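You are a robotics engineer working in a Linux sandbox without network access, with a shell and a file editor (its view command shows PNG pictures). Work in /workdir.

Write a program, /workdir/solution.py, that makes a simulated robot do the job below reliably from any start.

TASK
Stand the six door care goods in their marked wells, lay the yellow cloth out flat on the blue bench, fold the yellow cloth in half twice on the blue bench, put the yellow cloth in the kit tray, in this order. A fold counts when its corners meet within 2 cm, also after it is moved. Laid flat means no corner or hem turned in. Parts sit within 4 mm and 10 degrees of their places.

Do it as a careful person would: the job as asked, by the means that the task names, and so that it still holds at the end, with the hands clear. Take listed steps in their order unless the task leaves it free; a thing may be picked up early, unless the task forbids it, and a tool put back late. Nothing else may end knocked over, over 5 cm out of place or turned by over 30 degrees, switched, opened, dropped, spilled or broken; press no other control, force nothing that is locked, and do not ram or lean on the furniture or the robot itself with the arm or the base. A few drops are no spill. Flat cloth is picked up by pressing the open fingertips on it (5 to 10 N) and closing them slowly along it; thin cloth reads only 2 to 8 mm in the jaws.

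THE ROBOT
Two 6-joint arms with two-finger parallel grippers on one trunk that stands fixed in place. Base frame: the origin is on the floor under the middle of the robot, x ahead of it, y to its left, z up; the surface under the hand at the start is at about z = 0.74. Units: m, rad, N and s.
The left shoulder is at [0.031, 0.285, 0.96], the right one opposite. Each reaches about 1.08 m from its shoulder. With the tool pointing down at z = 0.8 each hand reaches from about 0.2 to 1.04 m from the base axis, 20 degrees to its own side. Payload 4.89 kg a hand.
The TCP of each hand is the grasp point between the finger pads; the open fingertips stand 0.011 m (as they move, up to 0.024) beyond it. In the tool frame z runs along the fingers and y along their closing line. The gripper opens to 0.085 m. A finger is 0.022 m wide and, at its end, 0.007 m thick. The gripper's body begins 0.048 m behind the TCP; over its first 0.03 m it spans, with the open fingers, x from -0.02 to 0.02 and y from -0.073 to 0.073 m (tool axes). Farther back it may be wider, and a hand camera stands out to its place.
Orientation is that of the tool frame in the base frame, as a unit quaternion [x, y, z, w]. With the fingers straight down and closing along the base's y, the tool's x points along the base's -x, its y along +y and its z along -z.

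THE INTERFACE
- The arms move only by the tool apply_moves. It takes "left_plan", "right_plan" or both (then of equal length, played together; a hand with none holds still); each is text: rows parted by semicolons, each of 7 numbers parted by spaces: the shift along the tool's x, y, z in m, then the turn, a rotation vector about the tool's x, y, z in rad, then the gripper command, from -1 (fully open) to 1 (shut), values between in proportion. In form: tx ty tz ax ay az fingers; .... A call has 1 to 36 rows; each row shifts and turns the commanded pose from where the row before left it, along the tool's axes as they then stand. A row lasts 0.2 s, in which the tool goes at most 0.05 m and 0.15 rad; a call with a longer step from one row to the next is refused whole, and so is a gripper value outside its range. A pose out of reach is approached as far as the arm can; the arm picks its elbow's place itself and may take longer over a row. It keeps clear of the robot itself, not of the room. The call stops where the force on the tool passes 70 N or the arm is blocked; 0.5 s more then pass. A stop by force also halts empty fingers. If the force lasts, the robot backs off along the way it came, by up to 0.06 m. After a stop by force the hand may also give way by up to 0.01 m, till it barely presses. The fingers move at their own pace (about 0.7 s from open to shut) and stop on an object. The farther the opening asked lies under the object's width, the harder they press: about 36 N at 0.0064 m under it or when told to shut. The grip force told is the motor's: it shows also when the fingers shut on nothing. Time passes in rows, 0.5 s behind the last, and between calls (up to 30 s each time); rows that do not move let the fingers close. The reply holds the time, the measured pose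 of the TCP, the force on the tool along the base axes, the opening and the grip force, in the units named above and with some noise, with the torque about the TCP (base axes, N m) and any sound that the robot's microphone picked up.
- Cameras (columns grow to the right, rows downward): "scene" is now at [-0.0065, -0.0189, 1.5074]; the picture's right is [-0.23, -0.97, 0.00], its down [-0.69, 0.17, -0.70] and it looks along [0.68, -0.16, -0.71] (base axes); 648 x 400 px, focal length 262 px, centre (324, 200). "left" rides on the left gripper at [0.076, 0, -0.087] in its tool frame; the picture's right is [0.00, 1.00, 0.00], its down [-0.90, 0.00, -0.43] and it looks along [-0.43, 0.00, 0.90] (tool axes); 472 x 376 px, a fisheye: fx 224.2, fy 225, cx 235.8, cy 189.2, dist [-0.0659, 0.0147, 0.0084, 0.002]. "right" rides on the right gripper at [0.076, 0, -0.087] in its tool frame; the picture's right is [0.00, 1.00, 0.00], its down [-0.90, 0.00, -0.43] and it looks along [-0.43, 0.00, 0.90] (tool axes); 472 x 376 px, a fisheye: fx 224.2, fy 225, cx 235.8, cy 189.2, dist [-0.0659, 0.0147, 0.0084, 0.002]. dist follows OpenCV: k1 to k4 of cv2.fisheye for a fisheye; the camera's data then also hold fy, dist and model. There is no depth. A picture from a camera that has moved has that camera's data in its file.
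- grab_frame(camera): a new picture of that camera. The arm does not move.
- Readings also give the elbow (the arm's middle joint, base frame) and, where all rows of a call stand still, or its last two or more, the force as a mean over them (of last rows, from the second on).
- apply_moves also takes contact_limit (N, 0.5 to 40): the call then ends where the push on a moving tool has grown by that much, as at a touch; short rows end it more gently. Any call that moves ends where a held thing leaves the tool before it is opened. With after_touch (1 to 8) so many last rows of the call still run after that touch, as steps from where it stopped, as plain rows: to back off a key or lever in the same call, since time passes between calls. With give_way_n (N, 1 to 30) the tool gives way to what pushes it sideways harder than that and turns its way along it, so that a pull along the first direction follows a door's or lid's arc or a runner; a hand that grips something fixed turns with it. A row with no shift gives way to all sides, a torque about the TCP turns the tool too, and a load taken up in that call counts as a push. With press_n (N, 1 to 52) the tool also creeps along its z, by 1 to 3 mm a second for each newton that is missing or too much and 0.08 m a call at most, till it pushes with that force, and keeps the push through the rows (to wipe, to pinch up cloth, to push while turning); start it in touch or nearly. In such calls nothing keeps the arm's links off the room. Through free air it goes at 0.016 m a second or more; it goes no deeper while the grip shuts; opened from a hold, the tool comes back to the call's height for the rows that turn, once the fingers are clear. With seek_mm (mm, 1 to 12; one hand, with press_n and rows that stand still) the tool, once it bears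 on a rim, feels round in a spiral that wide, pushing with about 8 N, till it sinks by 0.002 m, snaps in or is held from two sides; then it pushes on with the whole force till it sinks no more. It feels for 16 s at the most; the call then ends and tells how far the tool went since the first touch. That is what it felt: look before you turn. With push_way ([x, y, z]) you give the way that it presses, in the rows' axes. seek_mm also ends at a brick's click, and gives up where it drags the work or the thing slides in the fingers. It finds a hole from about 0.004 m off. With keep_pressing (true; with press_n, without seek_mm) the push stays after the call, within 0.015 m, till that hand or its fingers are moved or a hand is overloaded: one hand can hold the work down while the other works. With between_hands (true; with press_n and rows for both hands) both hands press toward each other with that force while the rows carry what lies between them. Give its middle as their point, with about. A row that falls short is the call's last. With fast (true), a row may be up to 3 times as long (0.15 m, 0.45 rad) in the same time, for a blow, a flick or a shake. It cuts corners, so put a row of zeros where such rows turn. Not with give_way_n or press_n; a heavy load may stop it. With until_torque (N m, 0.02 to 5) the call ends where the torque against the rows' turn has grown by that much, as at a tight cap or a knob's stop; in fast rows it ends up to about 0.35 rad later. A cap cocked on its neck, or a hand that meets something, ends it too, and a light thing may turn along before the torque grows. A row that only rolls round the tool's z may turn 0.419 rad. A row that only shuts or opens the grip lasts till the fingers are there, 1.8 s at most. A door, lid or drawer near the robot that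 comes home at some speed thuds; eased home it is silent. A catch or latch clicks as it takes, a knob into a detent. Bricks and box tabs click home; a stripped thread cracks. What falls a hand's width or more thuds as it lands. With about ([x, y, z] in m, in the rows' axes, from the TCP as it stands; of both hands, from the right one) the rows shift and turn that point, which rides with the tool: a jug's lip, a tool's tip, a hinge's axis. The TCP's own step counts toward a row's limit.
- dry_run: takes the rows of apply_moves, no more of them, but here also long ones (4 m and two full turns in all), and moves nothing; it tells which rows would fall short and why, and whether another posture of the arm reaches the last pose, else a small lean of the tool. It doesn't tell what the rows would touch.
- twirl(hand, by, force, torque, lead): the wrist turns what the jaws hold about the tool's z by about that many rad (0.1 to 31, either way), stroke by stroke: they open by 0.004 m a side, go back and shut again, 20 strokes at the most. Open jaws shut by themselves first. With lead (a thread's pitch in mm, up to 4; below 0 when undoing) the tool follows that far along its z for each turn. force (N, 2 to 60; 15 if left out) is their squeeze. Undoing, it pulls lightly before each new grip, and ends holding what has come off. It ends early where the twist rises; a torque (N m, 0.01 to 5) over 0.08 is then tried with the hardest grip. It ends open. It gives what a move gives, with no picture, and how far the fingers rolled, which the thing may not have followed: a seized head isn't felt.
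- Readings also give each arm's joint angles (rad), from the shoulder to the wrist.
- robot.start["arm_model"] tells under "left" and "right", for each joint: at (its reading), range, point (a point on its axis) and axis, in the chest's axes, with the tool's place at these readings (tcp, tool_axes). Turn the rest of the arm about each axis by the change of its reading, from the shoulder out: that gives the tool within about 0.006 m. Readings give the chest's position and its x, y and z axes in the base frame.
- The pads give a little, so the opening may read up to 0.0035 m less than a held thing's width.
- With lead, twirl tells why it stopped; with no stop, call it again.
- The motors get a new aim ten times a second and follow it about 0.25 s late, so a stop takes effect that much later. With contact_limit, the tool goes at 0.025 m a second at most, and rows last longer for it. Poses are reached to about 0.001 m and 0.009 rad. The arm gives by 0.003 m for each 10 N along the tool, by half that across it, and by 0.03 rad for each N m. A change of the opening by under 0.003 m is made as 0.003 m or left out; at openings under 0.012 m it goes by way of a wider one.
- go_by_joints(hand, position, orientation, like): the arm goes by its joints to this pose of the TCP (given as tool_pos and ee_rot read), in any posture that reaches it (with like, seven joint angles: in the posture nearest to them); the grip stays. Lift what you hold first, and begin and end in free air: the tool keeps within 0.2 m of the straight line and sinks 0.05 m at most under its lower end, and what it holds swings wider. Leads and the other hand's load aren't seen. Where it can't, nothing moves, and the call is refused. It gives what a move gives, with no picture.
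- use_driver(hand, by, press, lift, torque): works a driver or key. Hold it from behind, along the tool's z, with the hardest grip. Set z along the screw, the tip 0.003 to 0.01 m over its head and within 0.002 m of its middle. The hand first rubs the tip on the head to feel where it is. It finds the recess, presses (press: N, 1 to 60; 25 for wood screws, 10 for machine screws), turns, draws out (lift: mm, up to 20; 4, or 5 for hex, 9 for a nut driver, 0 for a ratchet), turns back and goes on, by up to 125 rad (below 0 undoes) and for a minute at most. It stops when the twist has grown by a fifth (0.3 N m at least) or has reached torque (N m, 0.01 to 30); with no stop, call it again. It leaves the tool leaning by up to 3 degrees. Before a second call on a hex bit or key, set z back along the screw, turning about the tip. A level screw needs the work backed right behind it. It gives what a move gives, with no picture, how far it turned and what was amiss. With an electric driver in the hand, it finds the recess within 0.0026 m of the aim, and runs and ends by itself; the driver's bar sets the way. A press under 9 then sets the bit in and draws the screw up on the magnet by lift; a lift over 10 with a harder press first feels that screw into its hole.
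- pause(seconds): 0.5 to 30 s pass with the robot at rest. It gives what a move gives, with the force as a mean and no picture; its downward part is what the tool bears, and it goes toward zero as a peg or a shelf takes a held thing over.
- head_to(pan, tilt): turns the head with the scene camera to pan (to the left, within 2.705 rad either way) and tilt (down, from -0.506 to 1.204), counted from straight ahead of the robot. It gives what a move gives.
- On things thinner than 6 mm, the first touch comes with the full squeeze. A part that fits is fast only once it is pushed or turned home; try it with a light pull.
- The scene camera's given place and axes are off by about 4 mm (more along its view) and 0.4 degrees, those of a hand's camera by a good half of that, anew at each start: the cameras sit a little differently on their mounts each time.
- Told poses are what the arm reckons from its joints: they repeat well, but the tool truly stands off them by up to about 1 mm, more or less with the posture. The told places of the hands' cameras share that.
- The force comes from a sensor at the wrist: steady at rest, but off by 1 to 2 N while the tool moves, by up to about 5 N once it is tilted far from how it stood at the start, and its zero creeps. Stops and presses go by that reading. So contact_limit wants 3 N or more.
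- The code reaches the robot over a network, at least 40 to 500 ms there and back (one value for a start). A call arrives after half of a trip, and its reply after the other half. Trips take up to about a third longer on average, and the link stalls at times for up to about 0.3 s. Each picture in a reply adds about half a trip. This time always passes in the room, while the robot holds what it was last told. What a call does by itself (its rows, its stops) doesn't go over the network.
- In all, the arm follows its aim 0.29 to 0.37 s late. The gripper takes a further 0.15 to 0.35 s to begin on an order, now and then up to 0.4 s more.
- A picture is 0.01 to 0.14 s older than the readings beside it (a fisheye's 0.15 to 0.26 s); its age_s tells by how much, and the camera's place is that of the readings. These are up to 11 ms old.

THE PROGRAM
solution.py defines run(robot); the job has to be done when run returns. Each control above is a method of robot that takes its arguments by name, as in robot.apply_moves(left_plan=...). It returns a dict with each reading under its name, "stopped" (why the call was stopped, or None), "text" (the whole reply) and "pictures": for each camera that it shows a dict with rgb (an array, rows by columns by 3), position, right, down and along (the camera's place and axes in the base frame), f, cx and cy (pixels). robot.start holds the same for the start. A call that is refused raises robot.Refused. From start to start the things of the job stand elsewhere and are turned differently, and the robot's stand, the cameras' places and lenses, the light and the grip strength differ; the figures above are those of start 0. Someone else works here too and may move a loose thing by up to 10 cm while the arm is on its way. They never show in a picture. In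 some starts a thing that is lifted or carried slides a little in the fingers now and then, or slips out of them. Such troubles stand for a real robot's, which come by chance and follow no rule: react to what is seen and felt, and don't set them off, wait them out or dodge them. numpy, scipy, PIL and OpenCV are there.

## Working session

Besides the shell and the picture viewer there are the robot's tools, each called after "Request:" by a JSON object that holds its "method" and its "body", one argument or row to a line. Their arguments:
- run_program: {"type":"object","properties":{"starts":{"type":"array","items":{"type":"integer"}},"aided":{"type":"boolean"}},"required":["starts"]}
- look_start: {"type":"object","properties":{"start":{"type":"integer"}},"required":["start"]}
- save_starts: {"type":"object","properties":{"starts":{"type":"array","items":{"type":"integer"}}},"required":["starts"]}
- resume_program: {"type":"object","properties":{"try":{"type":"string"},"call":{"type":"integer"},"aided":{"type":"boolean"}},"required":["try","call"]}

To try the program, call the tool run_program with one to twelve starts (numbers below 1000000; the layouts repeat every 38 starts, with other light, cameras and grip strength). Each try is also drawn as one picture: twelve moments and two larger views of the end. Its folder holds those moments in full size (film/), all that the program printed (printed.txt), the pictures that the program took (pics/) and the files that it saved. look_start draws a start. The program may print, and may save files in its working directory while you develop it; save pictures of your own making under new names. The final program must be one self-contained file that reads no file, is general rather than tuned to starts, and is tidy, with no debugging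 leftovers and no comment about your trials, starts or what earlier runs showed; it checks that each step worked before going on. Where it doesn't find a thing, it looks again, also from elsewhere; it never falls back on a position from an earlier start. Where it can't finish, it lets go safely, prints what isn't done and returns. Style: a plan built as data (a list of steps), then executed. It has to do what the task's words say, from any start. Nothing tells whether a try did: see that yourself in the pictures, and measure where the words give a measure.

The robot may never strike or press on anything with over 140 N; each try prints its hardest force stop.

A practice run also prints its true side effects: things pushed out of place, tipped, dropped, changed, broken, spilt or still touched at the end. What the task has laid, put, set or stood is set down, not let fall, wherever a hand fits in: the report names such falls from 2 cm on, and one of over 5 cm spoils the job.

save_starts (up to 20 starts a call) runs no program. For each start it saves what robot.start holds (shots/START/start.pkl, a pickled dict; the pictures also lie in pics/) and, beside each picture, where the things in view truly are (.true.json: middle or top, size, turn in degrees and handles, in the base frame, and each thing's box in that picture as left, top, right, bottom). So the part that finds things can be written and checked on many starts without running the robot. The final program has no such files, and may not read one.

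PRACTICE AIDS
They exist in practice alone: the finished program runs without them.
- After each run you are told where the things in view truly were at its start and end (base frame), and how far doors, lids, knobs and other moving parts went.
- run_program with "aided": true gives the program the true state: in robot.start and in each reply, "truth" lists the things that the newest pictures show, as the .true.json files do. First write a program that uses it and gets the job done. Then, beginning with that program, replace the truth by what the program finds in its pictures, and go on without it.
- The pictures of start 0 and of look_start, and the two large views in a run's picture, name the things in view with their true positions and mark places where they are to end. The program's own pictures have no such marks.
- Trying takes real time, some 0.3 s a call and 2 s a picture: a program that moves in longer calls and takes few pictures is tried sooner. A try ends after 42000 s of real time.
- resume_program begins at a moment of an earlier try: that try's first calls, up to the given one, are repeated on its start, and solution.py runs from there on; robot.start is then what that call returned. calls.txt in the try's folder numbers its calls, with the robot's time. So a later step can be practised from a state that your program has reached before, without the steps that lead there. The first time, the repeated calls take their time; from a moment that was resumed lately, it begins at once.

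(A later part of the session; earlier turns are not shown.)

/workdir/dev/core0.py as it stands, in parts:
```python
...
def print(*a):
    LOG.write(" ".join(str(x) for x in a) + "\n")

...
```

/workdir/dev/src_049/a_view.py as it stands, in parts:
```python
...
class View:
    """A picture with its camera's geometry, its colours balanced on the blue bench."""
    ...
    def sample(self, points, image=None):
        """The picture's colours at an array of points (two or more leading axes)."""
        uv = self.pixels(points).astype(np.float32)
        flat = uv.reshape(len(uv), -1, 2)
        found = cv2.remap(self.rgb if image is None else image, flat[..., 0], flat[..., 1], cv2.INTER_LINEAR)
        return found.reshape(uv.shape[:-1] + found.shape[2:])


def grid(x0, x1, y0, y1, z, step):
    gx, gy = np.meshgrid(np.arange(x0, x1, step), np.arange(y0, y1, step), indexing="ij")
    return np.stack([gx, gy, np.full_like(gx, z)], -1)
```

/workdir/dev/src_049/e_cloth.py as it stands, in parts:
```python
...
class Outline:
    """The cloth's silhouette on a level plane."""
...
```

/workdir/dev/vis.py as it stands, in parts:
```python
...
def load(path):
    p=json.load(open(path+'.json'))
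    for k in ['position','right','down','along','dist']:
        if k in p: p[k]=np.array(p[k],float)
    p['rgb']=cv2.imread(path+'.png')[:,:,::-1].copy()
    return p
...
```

```bash
cd /workdir; export OMP_NUM_THREADS=1; python dev/verify.py 049 134 136 138 139 140 141 142 143 144 145 146 147
```

```text
134 lo lo lo fl wi lo qu qu
     368 flat area 1.005 sides [293. 291. 293. 290.] corner lack [3. 3. 1. 3.] near x [0.602 0.6  ]
     404 wide area 0.516 sides [143. 296. 150. 302.] corner lack [ 4.  4.  3. 15.] near x [0.609 0.599]
     454 quarter area 0.274 sides [149. 150. 153. 161.] corner lack [ 1.  4.  2. 15.] near x [0.608 0.609]
136 lo lo lo fl wi lo qu qu
     387 flat area 0.992 sides [291. 291. 290. 287.] corner lack [3. 3. 1. 3.] near x [0.613 0.605]
     423 wide area 0.498 sides [144. 292. 145. 290.] corner lack [1. 3. 2. 2.] near x [0.606 0.605]
     472 quarter area 0.260 sides [149. 148. 149. 144.] corner lack [1. 2. 2. 2.] near x [0.604 0.604]
138 lo lo lo fl wi lo qu qu
     407 flat area 0.978 sides [289. 289. 289. 284.] corner lack [3. 2. 0. 4.] near x [0.602 0.602]
     442 wide area 0.498 sides [144. 293. 144. 290.] corner lack [2. 4. 3. 1.] near x [0.603 0.601]
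     492 quarter area 0.260 sides [149. 148. 150. 144.] corner lack [1. 1. 3. 2.] near x [0.597 0.608]
139 lo lo lo fl wi lo qu qu
     430 flat area 1.021 sides [295. 293. 294. 293.] corner lack [4. 3. 1. 3.] near x [0.606 0.601]
     465 wide area 0.515 sides [146. 297. 146. 297.] corner lack [1. 3. 2. 1.] near x [0.598 0.597]
     514 quarter area 0.270 sides [152. 150. 152. 148.] corner lack [2. 1. 2. 2.] near x [0.595 0.61 ]
140 lo lo lo fl wi lo qu qu
     399 flat area 1.017 sides [295. 294. 294. 291.] corner lack [4. 4. 1. 3.] near x [0.607 0.607]
     435 wide area 0.515 sides [146. 298. 146. 297.] corner lack [1. 3. 2. 1.] near x [0.604 0.601]
     484 quarter area 0.273 sides [154. 151. 153. 147.] corner lack [1. 1. 2. 3.] near x [0.606 0.607]
141 lo lo lo fl fl fl fl fl lo fl wi lo wi lo lo lo lo lo lo lo lo lo lo lo lo lo lo lo lo lo lo lo lo fl fl wi lo qu qu
     823 flat area 1.014 sides [293. 290. 293. 295.] corner lack [3. 1. 0. 4.] near x [0.597 0.599]
     858 wide area 0.511 sides [147. 296. 145. 296.] corner lack [1. 4. 2. 2.] near x [0.6 0.6]
     906 quarter area 0.263 sides [149. 149. 151. 147.] corner lack [0. 2. 3. 4.] near x [0.6  0.61]
142 lo lo lo fl wi lo qu qu
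     397 flat area 1.021 sides [294. 294. 295. 293.] corner lack [4. 3. 1. 3.] near x [0.607 0.6  ]
     433 wide area 0.514 sides [144. 297. 147. 296.] corner lack [2. 3. 3. 2.] near x [0.604 0.601]
     483 quarter area 0.270 sides [153. 149. 152. 148.] corner lack [2. 1. 2. 2.] near x [0.6   0.611]
143 lo lo lo fl lo fl wi lo qu lo
     421 flat area 1.021 sides [295. 293. 294. 293.] corner lack [4. 3. 1. 3.] near x [0.602 0.603]
     452 wide area 0.523 sides [146. 297. 150. 302.] corner lack [ 7.  3.  4. 11.] near x [0.604 0.597]
     501 quarter area 0.269 sides [152. 149. 152. 148.] corner lack [1. 1. 2. 7.] near x [0.598 0.605]
144 lo lo fl fl wi lo qu qu
     397 flat area 1.011 sides [294. 292. 293. 291.] corner lack [6. 1. 1. 4.] near x [0.593 0.596]
     433 wide area 0.510 sides [146. 297. 144. 296.] corner lack [4. 4. 3. 1.] near x [0.593 0.594]
     482 quarter area 0.269 sides [152. 149. 152. 148.] corner lack [1. 2. 2. 3.] near x [0.593 0.604]
145 lo lo lo fl wi lo qu qu
     431 flat area 1.041 sides [298. 298. 297. 293.] corner lack [3. 3. 0. 3.] near x [0.606 0.604]
     466 wide area 0.526 sides [147. 301. 149. 299.] corner lack [2. 4. 2. 1.] near x [0.606 0.601]
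     516 quarter area 0.279 sides [155. 151. 153. 153.] corner lack [4. 1. 2. 2.] near x [0.601 0.608]
146 lo lo lo fl wi lo qu qu
     430 flat area 0.997 sides [291. 289. 291. 290.] corner lack [7. 1. 0. 3.] near x [0.605 0.605]
     466 wide area 0.501 sides [145. 293. 145. 293.] corner lack [5. 3. 3. 1.] near x [0.602 0.602]
     515 quarter area 0.264 sides [150. 148. 152. 145.] corner lack [1. 1. 2. 3.] near x [0.597 0.608]
147 lo lo lo fl wi lo qu qu
     380 flat area 1.022 sides [293. 297. 296. 290.] corner lack [6. 3. 1. 1.] near x [0.61  0.602]
     416 wide area 0.518 sides [147. 300. 147. 297.] corner lack [3. 5. 2. 1.] near x [0.604 0.598]
     465 quarter area 0.275 sides [154. 151. 154. 149.] corner lack [1. 1. 2. 4.] near x [0.608 0.6  ]
```

View /workdir/pics/m.png

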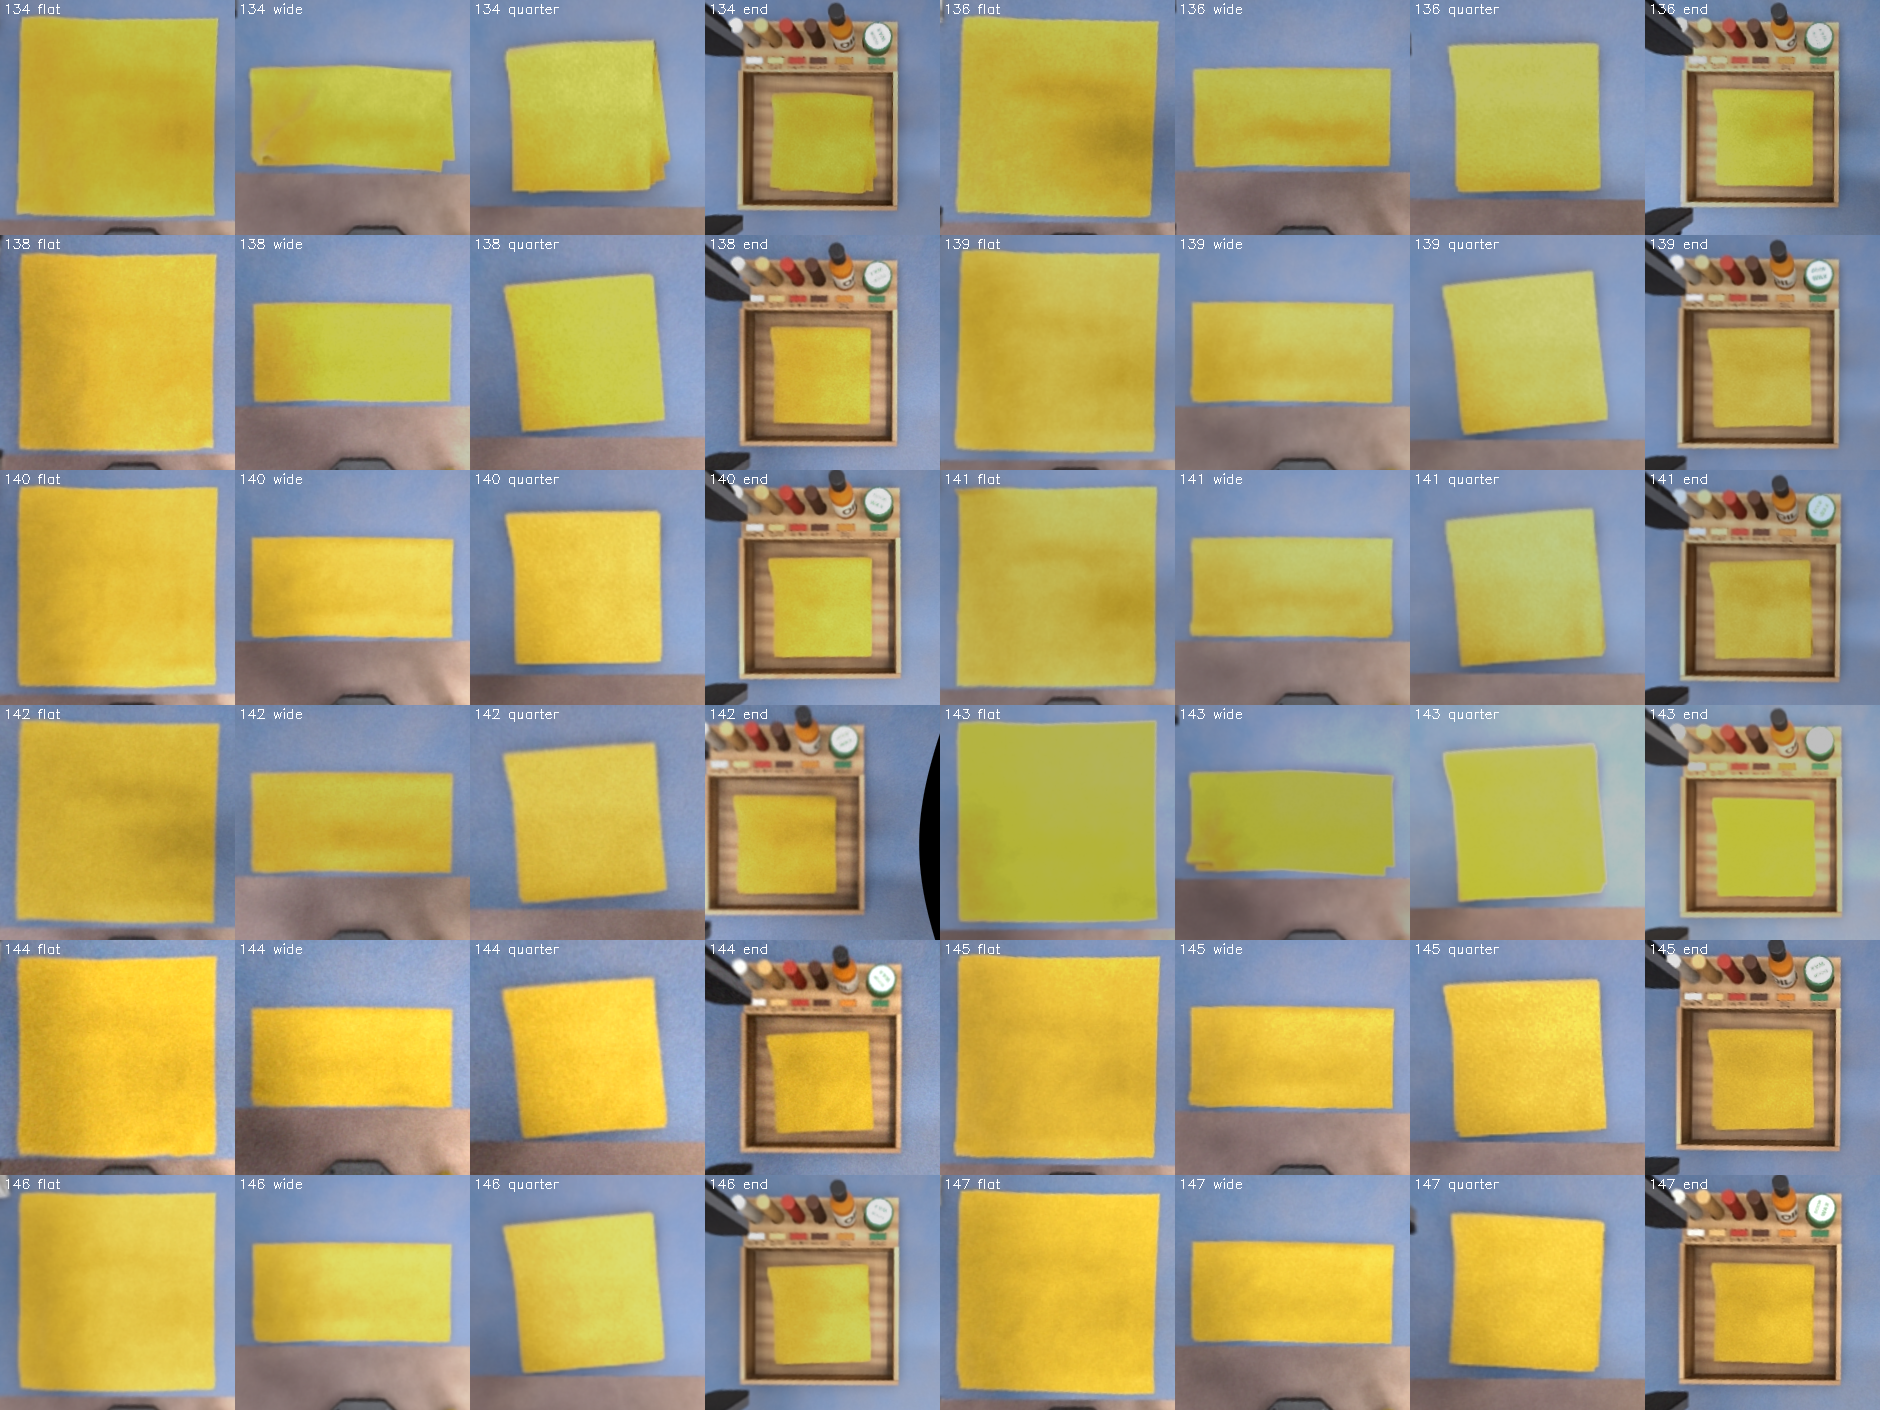

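```bash
cd /workdir; export OMP_NUM_THREADS=1; ls runs/049_start134 | head; sed -n 345,385p runs/049_start134/calls.txt | cut -c1-220; cat dev/raw.py; ls runs/049_start134/pics | grep png | tail -22 | tr '\n' ' '
```

```text
calls.txt
film
film.png
pics
printed.txt
solution.py
345 693.3 s grab_frame
346 695.6 s apply_moves
347 697.5 s apply_moves
348 699.2 s apply_moves
349 701.3 s apply_moves
350 702.8 s apply_moves
351 705.5 s apply_moves
352 708.1 s apply_moves
353 709.4 s pause
354 709.7 s grab_frame
355 712.9 s apply_moves
356 714.5 s apply_moves
357 716.0 s apply_moves
358 717.7 s apply_moves
359 719.2 s apply_moves
360 727.0 s apply_moves
361 728.7 s apply_moves
362 731.1 s apply_moves
363 733.6 s apply_moves
364 736.3 s apply_moves
365 738.8 s apply_moves
366 743.5 s apply_moves
367 746.8 s apply_moves
368 748.8 s apply_moves
369 750.5 s apply_moves
370 752.2 s apply_moves
371 756.6 s apply_moves
372 762.1 s apply_moves
373 763.4 s pause
374 763.7 s grab_frame
375 767.0 s apply_moves
376 768.5 s apply_moves
377 770.0 s apply_moves
378 771.5 s apply_moves
379 773.0 s apply_moves
380 776.4 s apply_moves
381 778.1 s apply_moves
382 780.5 s apply_moves
383 783.0 s apply_moves
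384 785.3 s apply_moves
385 788.2 s apply_moves
import sys,pickle,glob,numpy as np,cv2
# raw.py scale per file... : montage of raw pictures (pkl or png) -> pics/m.png
s=float(sys.argv[1]); per=int(sys.argv[2]); ims=[]
for f in sys.argv[3:]:
    im=pickle.load(open(f,'rb'))['rgb'][...,:3][...,::-1].copy() if f.endswith('pkl') else cv2.imread(f)
    im=cv2.resize(im,(int(472*s),int(376*s)),interpolation=cv2.INTER_AREA if s<1 else cv2.INTER_CUBIC)
    cv2.putText(im,f.split('start')[-1][:28],(3,14),0,.45,(0,255,255),1); ims.append(im)
while len(ims)%per: ims.append(0*ims[0])
cv2.imwrite('/workdir/pics/m.png',np.vstack([np.hstack(ims[i:i+per]) for i in range(0,len(ims),per)]))
268_left.png 282_right.png 289_right.png 299_right.png 309_right.png 312_right.png 315_right.png 325_right.png 347_right.png 368_right.png 372_left.png 374_right.png 393_left.png 395_right.png 404_right.png 425_right.png 442_left.png 444_right.png 454_right.png 457_right.png 466_right.png 489_right.png 
```

```bash
cd /workdir; export OMP_NUM_THREADS=1; ls runs/049_start143/pics | grep png | tail -16 | tr '\n' ' '; A=runs/049_start134/pics; B=runs/049_start143/pics;  C=runs/049_start136/pics; ls $C | grep png | tail -12 | tr '\n' ' '; python dev/raw.py 1.2 3 $A/393_left.png $A/395_right.png $A/404_right.png $B/441_left.png $B/443_right.png $B/452_right.png  $C/412_left.png $C/414_right.png $C/423_right.png
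```

```text
366_right.png 387_right.png 391_left.png 393_right.png 413_right.png 421_right.png 440_left.png 442_right.png 452_right.png 473_right.png 490_left.png 492_right.png 501_right.png 504_right.png 514_right.png 537_right.png 390_left.png 392_right.png 411_left.png 413_right.png 423_right.png 444_right.png 461_left.png 463_right.png 472_right.png 475_right.png 485_right.png 508_right.png [ WARN:0@0.026] global loadsave.cpp:275 findDecoder imread_('runs/049_start143/pics/441_left.png'): can't open/read file: check file path/integrity
Traceback (most recent call last):
  File "/workdir/dev/raw.py", line 6, in <module>
    im=cv2.resize(im,(int(472*s),int(376*s)),interpolation=cv2.INTER_AREA if s<1 else cv2.INTER_CUBIC)
cv2.error: OpenCV(4.12.0) /io/opencv/modules/imgproc/src/resize.cpp:4208: error: (-215:Assertion failed) !ssize.empty() in function 'resize'
```

View /workdir/pics/m.png

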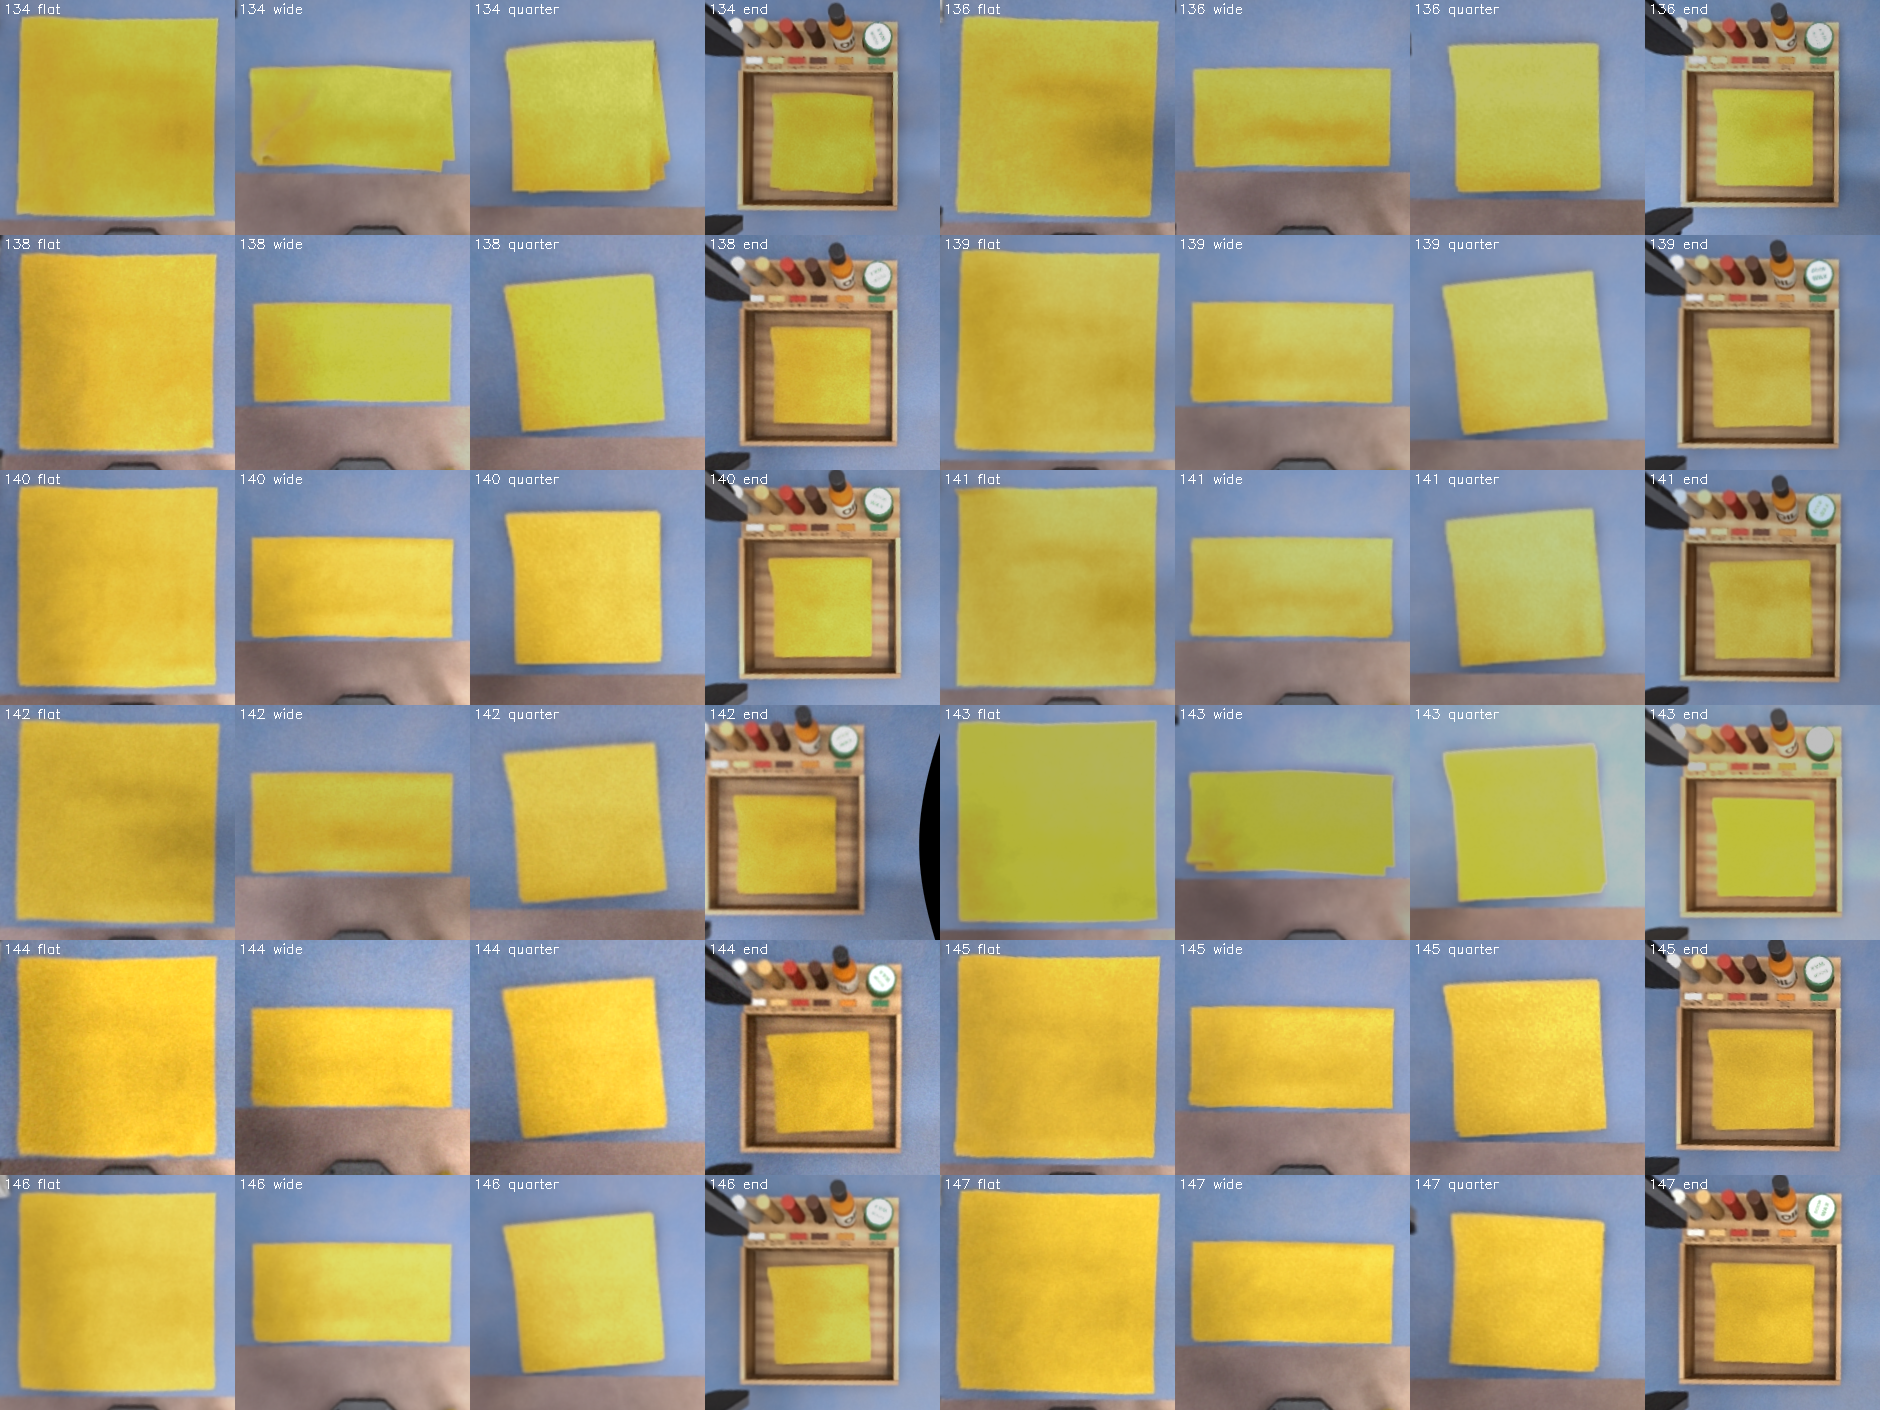

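```bash
cd /workdir; export OMP_NUM_THREADS=1; A=runs/049_start134/pics; B=runs/049_start143/pics;  C=runs/049_start136/pics; python dev/raw.py 1.1 3 $A/393_left.png $A/395_right.png $A/404_right.png $B/440_left.png $B/442_right.png $B/452_right.png  $C/411_left.png $C/413_right.png $C/423_right.png && echo ok
```

```text
ok
```

View /workdir/pics/m.png

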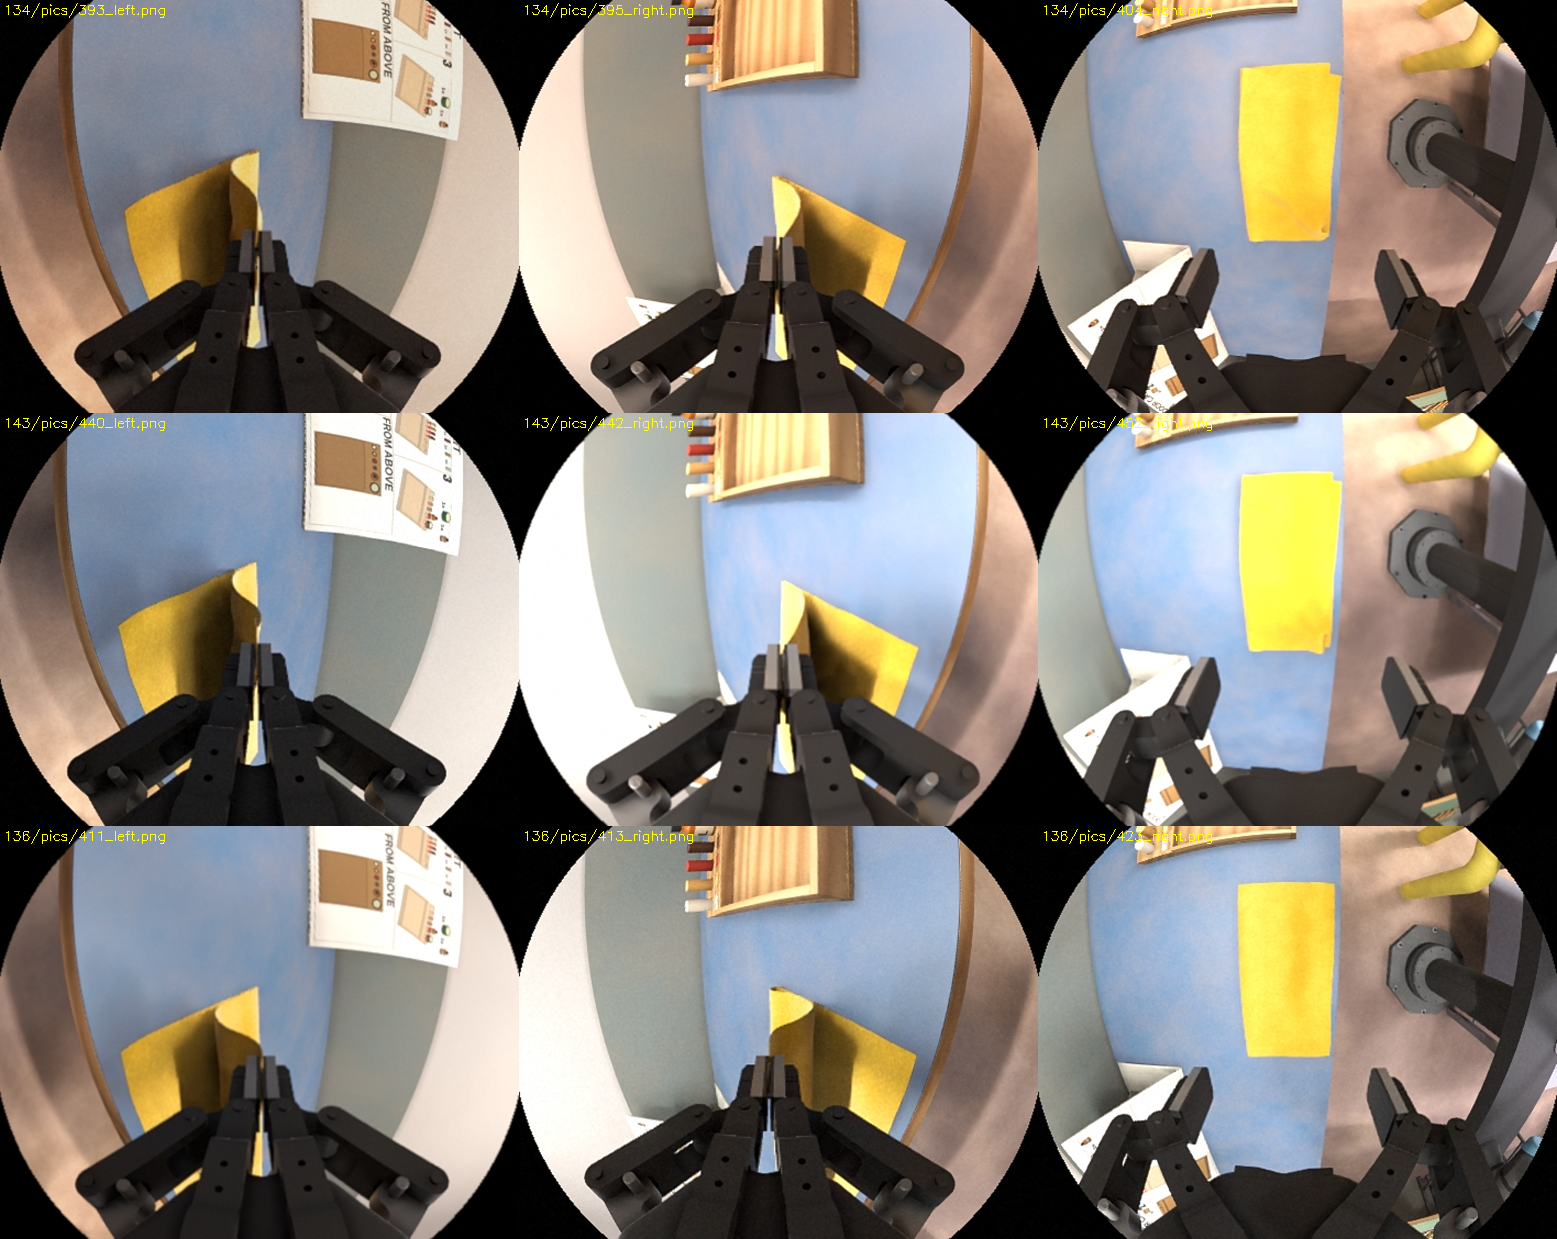

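```bash
cd /workdir; export OMP_NUM_THREADS=1; cat > dev/ortho2.py <<'E'
# ortho2.py x0 x1 y0 y1 z res per files(png)... -> pics/m.png  (top views; up = +x, left = +y)
import sys,json,numpy as np,cv2
sys.path.insert(0,'/workdir'); import solution as S
x0,x1,y0,y1,z,res=map(float,sys.argv[1:7]); per=int(sys.argv[7]); ims=[]
for f in sys.argv[8:]:
    p=json.load(open(f[:-3]+'json')); p['rgb']=cv2.imread(f)[...,::-1]; v=S.View(p)
    im=np.clip(v.sample(S.grid(x0,x1,y0,y1,z,res)),0,255).astype(np.uint8)[::-1,::-1,::-1].copy()
    r=int((x1-.59)/res); cv2.line(im,(0,r),(12,r),(0,0,255),1)
    cv2.putText(im,f.split('start')[-1].replace('/pics','')[:28],(3,14),0,.45,(255,255,255),1); ims.append(im)
while len(ims)%per: ims.append(0*ims[0])
cv2.imwrite('/workdir/pics/m.png',np.vstack([np.hstack(ims[i:i+per]) for i in range(0,len(ims),per)]))
E
A=runs/049_start134/pics; B=runs/049_start143/pics; python dev/ortho2.py .55 .78 -.27 .09 .742 .0005 2 $A/368_right.png $A/404_right.png $B/421_right.png $B/452_right.png $B/387_right.png $B/413_right.png && echo ok
```

```text
ok
```

View /workdir/pics/m.png

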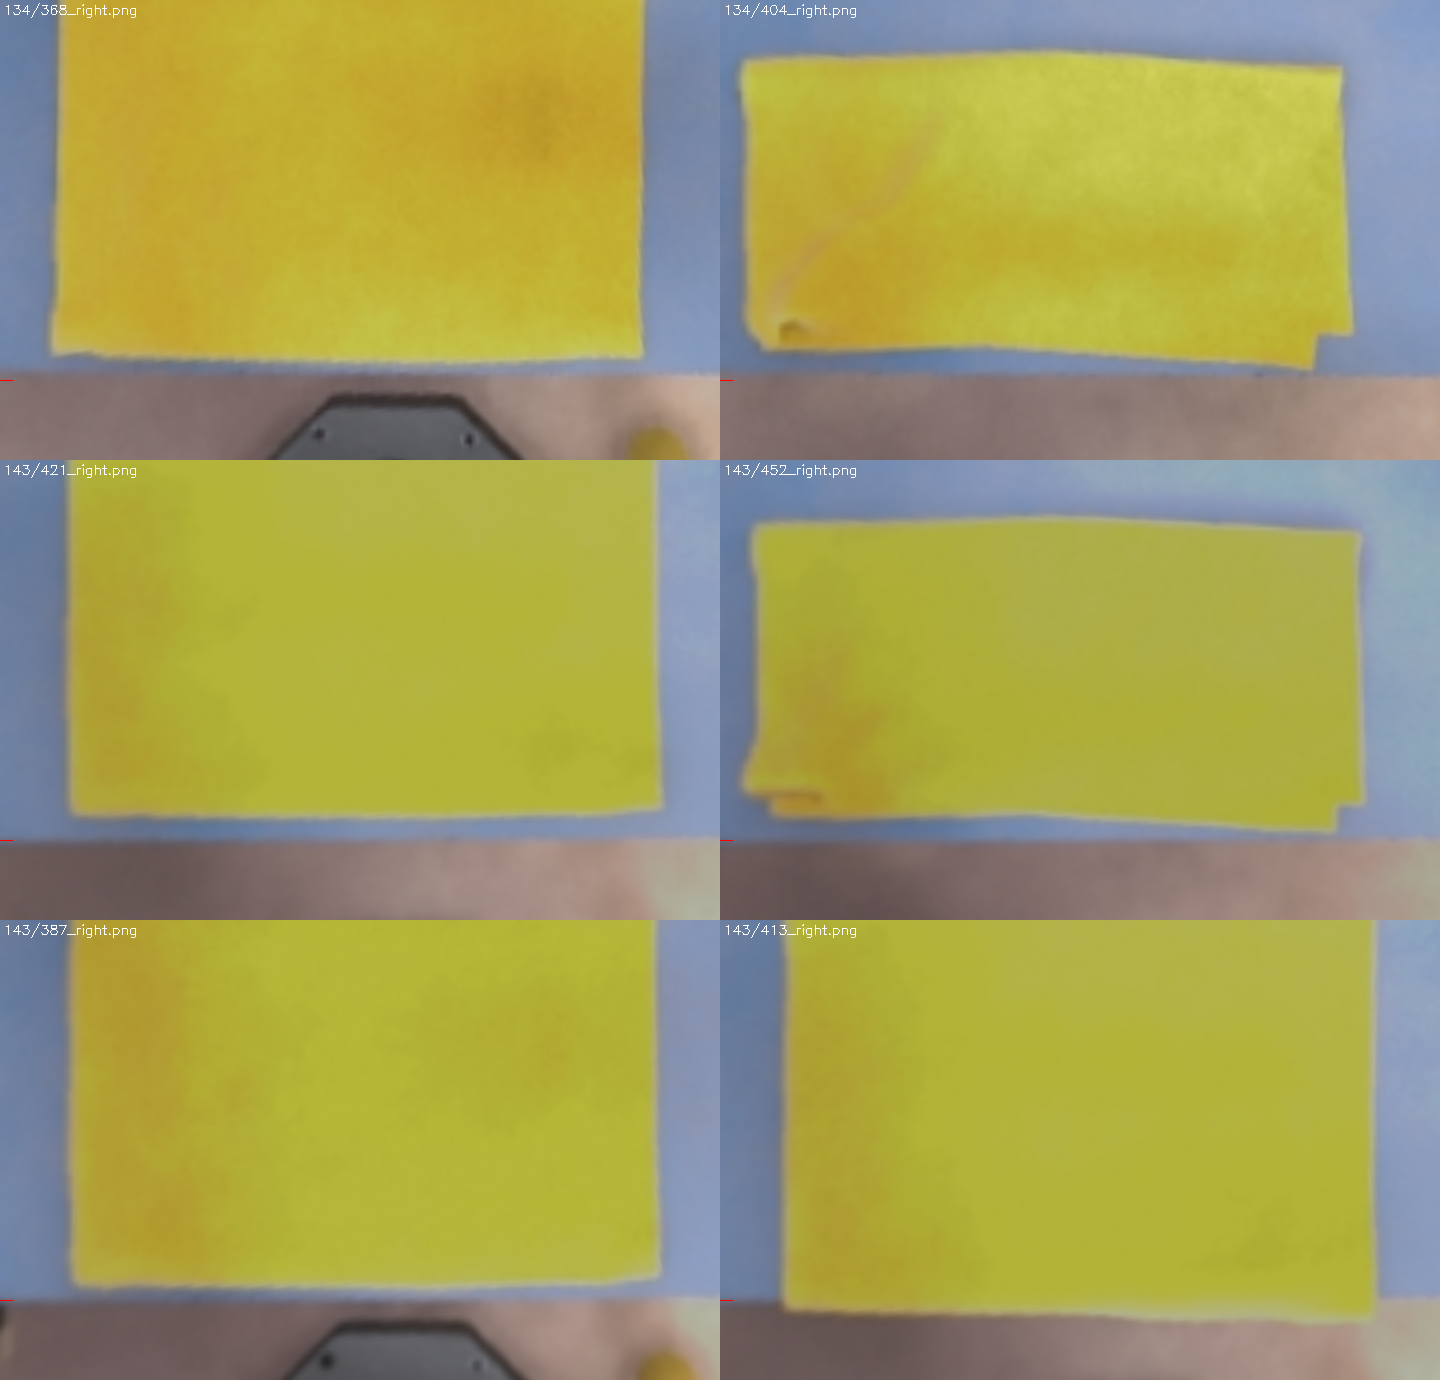

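```bash
cd /workdir; export OMP_NUM_THREADS=1; A=runs/049_start134/pics; B=runs/049_start143/pics; C=runs/049_start136/pics; python - <<'E'
import sys,json,numpy as np,cv2
sys.path.insert(0,'/workdir'); import solution as S
def V(f):
    p=json.load(open(f[:-3]+'json')); p['rgb']=cv2.imread(f)[...,::-1]; return S.View(p),p
hem=.604
for s,l,r in ((134,393,395),(143,440,442),(136,411,413)):
    for hand,n,k,sg in (('left',l,0,1),('right',r,3,-1)):
        v,p=V(f'/workdir/runs/049_start{s}/pics/{n}_{hand}.png')
        y=-.09+sg*.146
        o=S.Outline(v,.74,(hem-.03,hem+.08,y-.05,y+.05))
        print(s,hand,o.tips[k].round(4),'cam',np.round(p['position'],4))
E
python dev/ortho2.py .55 .72 -.27 .09 .741 .0005 2 $A/393_left.png $A/395_right.png $B/440_left.png $B/442_right.png $C/411_left.png $C/413_right.png && echo ok
```

```text
134 left [0.615 0.065] cam [0.5583 0.1161 0.8556]
134 right [ 0.613 -0.225] cam [ 0.5587 -0.2966  0.8567]
143 left [0.61  0.065] cam [0.5582 0.1161 0.8549]
143 right [ 0.607 -0.233] cam [ 0.5587 -0.2968  0.8567]
136 left [0.608 0.056] cam [0.5571 0.1149 0.8553]
136 right [ 0.608 -0.236] cam [ 0.5576 -0.297   0.8565]
ok
```

View /workdir/pics/m.png

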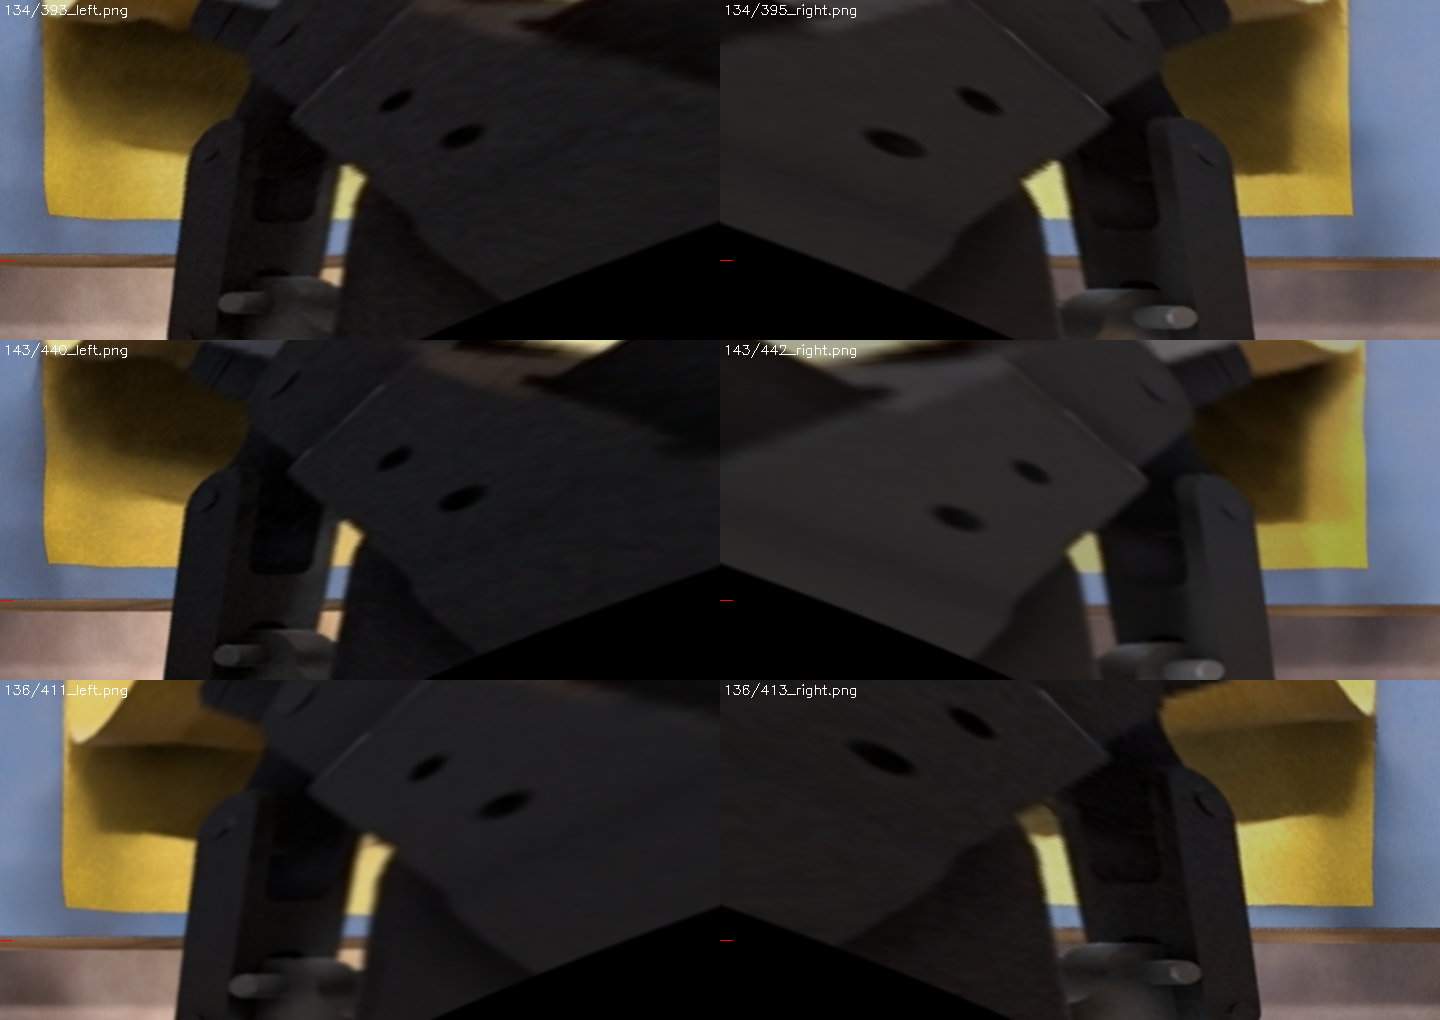

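```bash
cd /workdir; export OMP_NUM_THREADS=1; cat dev/below.py; cat dev/scoop.py; cat dev/debug.py; ls runs | cut -c1-3 | uniq -c | tail -22 | tr '\n' ' '
```

```text
import sys,glob,re,numpy as np
# below.py RUN... : the lower layers' true offset before and in the second fold, and what the looks measured
for run in sys.argv[1:]:
  for d in sorted(glob.glob(f'/workdir/runs/{run}_start*'),key=lambda d:int(d.split('start')[-1])):
    T=open(d+'/log.txt').read()
    if '== gf2' not in T: continue
    C=lambda t,txt:[(np.array(eval(m[0]))*1000,float(m[1])) for m in re.findall(r'CLOTH '+t+r' (\[\[.*\]\]) (\S+)',txt)]
    tail=T[T.rindex('== gf2'):]
    try: (F,zf),(A,za),(B,_),(E,ze)=C('fold1',T)[-1],C('fold1t',T)[-1],C('gf2',tail)[0],C('fold2',tail)[0]
    except IndexError: continue
    far=np.argsort(-A[:,0])[:2]; near=np.argsort(A[:,0])[:2]
    top=C('gf1',T)[-1][0][:,2]>780
    far=sorted(far,key=lambda k:not top[k]); near=sorted(near,key=lambda k:not top[k])
    off=lambda K,p:(K[p[0]]-K[p[1]])[:2].round().astype(int)
    b=[np.array(x.split(),float)*1000 for x in re.findall(r'BELOW \[([^\]]*)\]',tail)[:2]]
    L=re.search(r'OUTLINE area (\S+) len \[([^\]]*)\]',tail[tail.index('== fold2'):])
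    print(run,f"{d.split('start')[-1]:>2}",'f1 far',off(F,far),'near',off(F,near),'z',round(zf*1000-741),'| turned far',off(A,far),'near',off(A,near),'z',round(za*1000-741),'| below far',off(B,far),'width',round(b[0][1]-b[1][1]),'| end z',round(ze*1000-741),'len',(np.array(L[2].split(),float)*1000).round())
import sys,glob,re,numpy as np
# scoop.py RUN... : near corners before the drag, after it, in the jaws, and afterwards (single layer scoops)
for run in sys.argv[1:]:
  for d in sorted(glob.glob(f'/workdir/runs/{run}_start*'),key=lambda d:int(d.split('start')[-1])):
    L=open(d+'/log.txt').read().split('\n'); C=[]; stage=None
    for i,l in enumerate(L):
        if l.startswith('== '): stage=l[3:]
        m=re.match(r'CLOTH (\S+) (\[\[.*\]\]) (\S+) (\S+)',l)
        if m: C.append((i,m[1],np.array(eval(m[2]))*1000,float(m[4]),stage))
    for j,(i,t,K,o,stage) in enumerate(C):
        if t!='gbit' or stage not in('g','gf1') or C[j-2][3]<.9: continue
        w=re.findall(r'\[([^\]]*)\] e\S+ w=(\S+)',L[i-2]); B,D=C[j-2][2],C[j-1][2]; A=next((c for c in C[j+1:] if c[1] in('r','fold1','fold','spread')),None)
        for side,sy in ((0,1),(1,-1)):
            k=np.argmax(-B[:,0]+sy*B[:,1]); tcp=np.array(w[side][0].split(),float)*1000
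            dist=np.sort(np.linalg.norm(B-B[k],axis=1))[1:]
            out=f"{run} {d.split('start')[-1]:>2} {stage:3} {'LR'[side]} bench z{B[k,2]-741:3.0f} diag{dist[2]-414:4.0f} | drag x{D[k,0]-590:4.0f} z{D[k,2]-741:4.0f} | jaws x{K[k,0]-tcp[0]:3.0f} y{sy*(K[k,1]-tcp[1]):3.0f} z{K[k,2]-tcp[2]:3.0f} w{float(w[side][1])*1e4:3.0f} | "
            if A:
                dd=np.sort(np.linalg.norm(A[2]-A[2][k],axis=1))
                out+=f"gap {dd[1]:.0f}" if A[1]=='fold1' else f"{A[1]} z{A[2][k,2]-741:.0f} diag{dd[3]-414:.0f}"
            print(out)


# ---- debugging layer ----
import pickle, time, traceback
LOG = open("log.txt", "w", buffering=1)
def print(*a):
    LOG.write(" ".join(str(x) for x in a) + "\n")
np.set_printoptions(precision=4, suppress=True, linewidth=200)
TAG = ["look"]; COUNT = [0]; TRUTH = [None]; KNOWN = {}
_play = Rig.play
def play(self, tracks, options):
    t = time.time()
    try:
        return _play(self, tracks, options)
    finally:
        extra = {k: v for k, v in self.now.items() if ("reach" in k or k == "stopped" or "sound" in k or "heard" in k) and v}
        print(f"  t={self.now['t']:.1f}", *[f"{h[0]} {self.pose(h)[0]} e{np.linalg.norm(self.pose(h)[0] - tracks[h][-1][0]) * 1000:.1f} w={self.width(h):.4f} g={self.now[h + '_grasp_force']} F={self.now[h + '_force']}" for h in tracks], options or "", str(extra)[:260] if extra else "", f"({time.time() - t:.0f}s)")
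Rig.play = play
_look = Rig.look
class Tap:
    def __init__(self, robot): self.robot = robot
    def __getattr__(self, k): return getattr(self.robot, k)
    def grab_frame(self, camera):
        r = self.robot.grab_frame(camera=camera)
        TRUTH[0] = r.get("truth"); COUNT[0] += 1
        pickle.dump(dict(r["pictures"][camera], truth=TRUTH[0], mount=RIG[0].mount[camera], now={k: v for k, v in RIG[0].now.items() if k not in ("pictures", "arm_model")}), open(f"d{COUNT[0]:03d}_{TAG[0]}_{camera}.pkl", "wb"))
        for c in TRUTH[0] or []:
            if "centre" in c:
                old = KNOWN.get(c["name"]); KNOWN[c["name"]] = c
                if c["name"] != "yellow cloth" and (old is None or np.linalg.norm(np.subtract(old["centre"], c["centre"])) > 0.0015 or old["tilt"] != c["tilt"]):
                    print("THING", TAG[0], c["name"], c["centre"], "yaw", c["yaw"], "tilt", c["tilt"])
            if c["name"] == "yellow cloth":
                print("CLOTH", TAG[0], c["own_corners"], c["top_z"], c["lies_open"])
        return r
RIG = [None]
_init = Rig.__init__
def init(self, robot):
    RIG[0] = self
    _init(self, Tap(robot)); self.mount['scene'] = np.zeros(6)
    for h in HANDS:
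        w = self.now[h + "_grip_width"]
        self.gap[h] = OPEN if w > 0.08 else 0.0 if w < 0.01 else w
Rig.__init__ = init
def tag(t):
    TAG[0] = t
    print("==", t)
def slide(rig, y0, y1):
    R = upright(np.pi / 2)
    rig.move({"right": [(np.array([0.6635, y0, 0.87]), R, 0.03), (np.array([0.6635, y0, 0.777]),)]})
    rig.set_gap(["right"], 0.0)
    rig.move({"right": [(np.array([0.6635, y1, 0.777]),)]}, speed=0.06)
    rig.set_gap(["right"], 0.03)
    rig.move({"right": [(np.array([0.6635, y1, 0.87]),)]})
def DEV(t):
    old = TAG[0]; TAG[0] = t
    for cam in DEVCAMS: RIG[0].look(cam)
    TAG[0] = old
DEVCAMS = ["right"]
def show(c):
    print("OUTLINE area", round(c.area, 3), "len", c.lengths, "blunt", c.blunt, "waves", np.array(c.waves), "corners", np.round(c.corners, 3).tolist())
    return c
_perform = perform
def perform(job, step):
    done = _perform(job, step)
    if not done and step.act is stand_next_good:
        print("GIVEUP", job.good.name); job.waiting.remove(job.good); return True
    return done
if "run" in globals():
    _run = run
    def run(robot):
        try:
            _run(robot)
            tag("final"); RIG[0].look("scene"); print("END t", RIG[0].now["t"])
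        except Exception:
            print(traceback.format_exc())
ALWAYS = False
      1 028       1 029       1 030       1 031      12 032      12 033       1 034      12 035       8 036       1 037       1 038       1 039       1 040       1 041       6 042       5 043      12 044      12 045      12 046      12 047       1 048      12 049 
```

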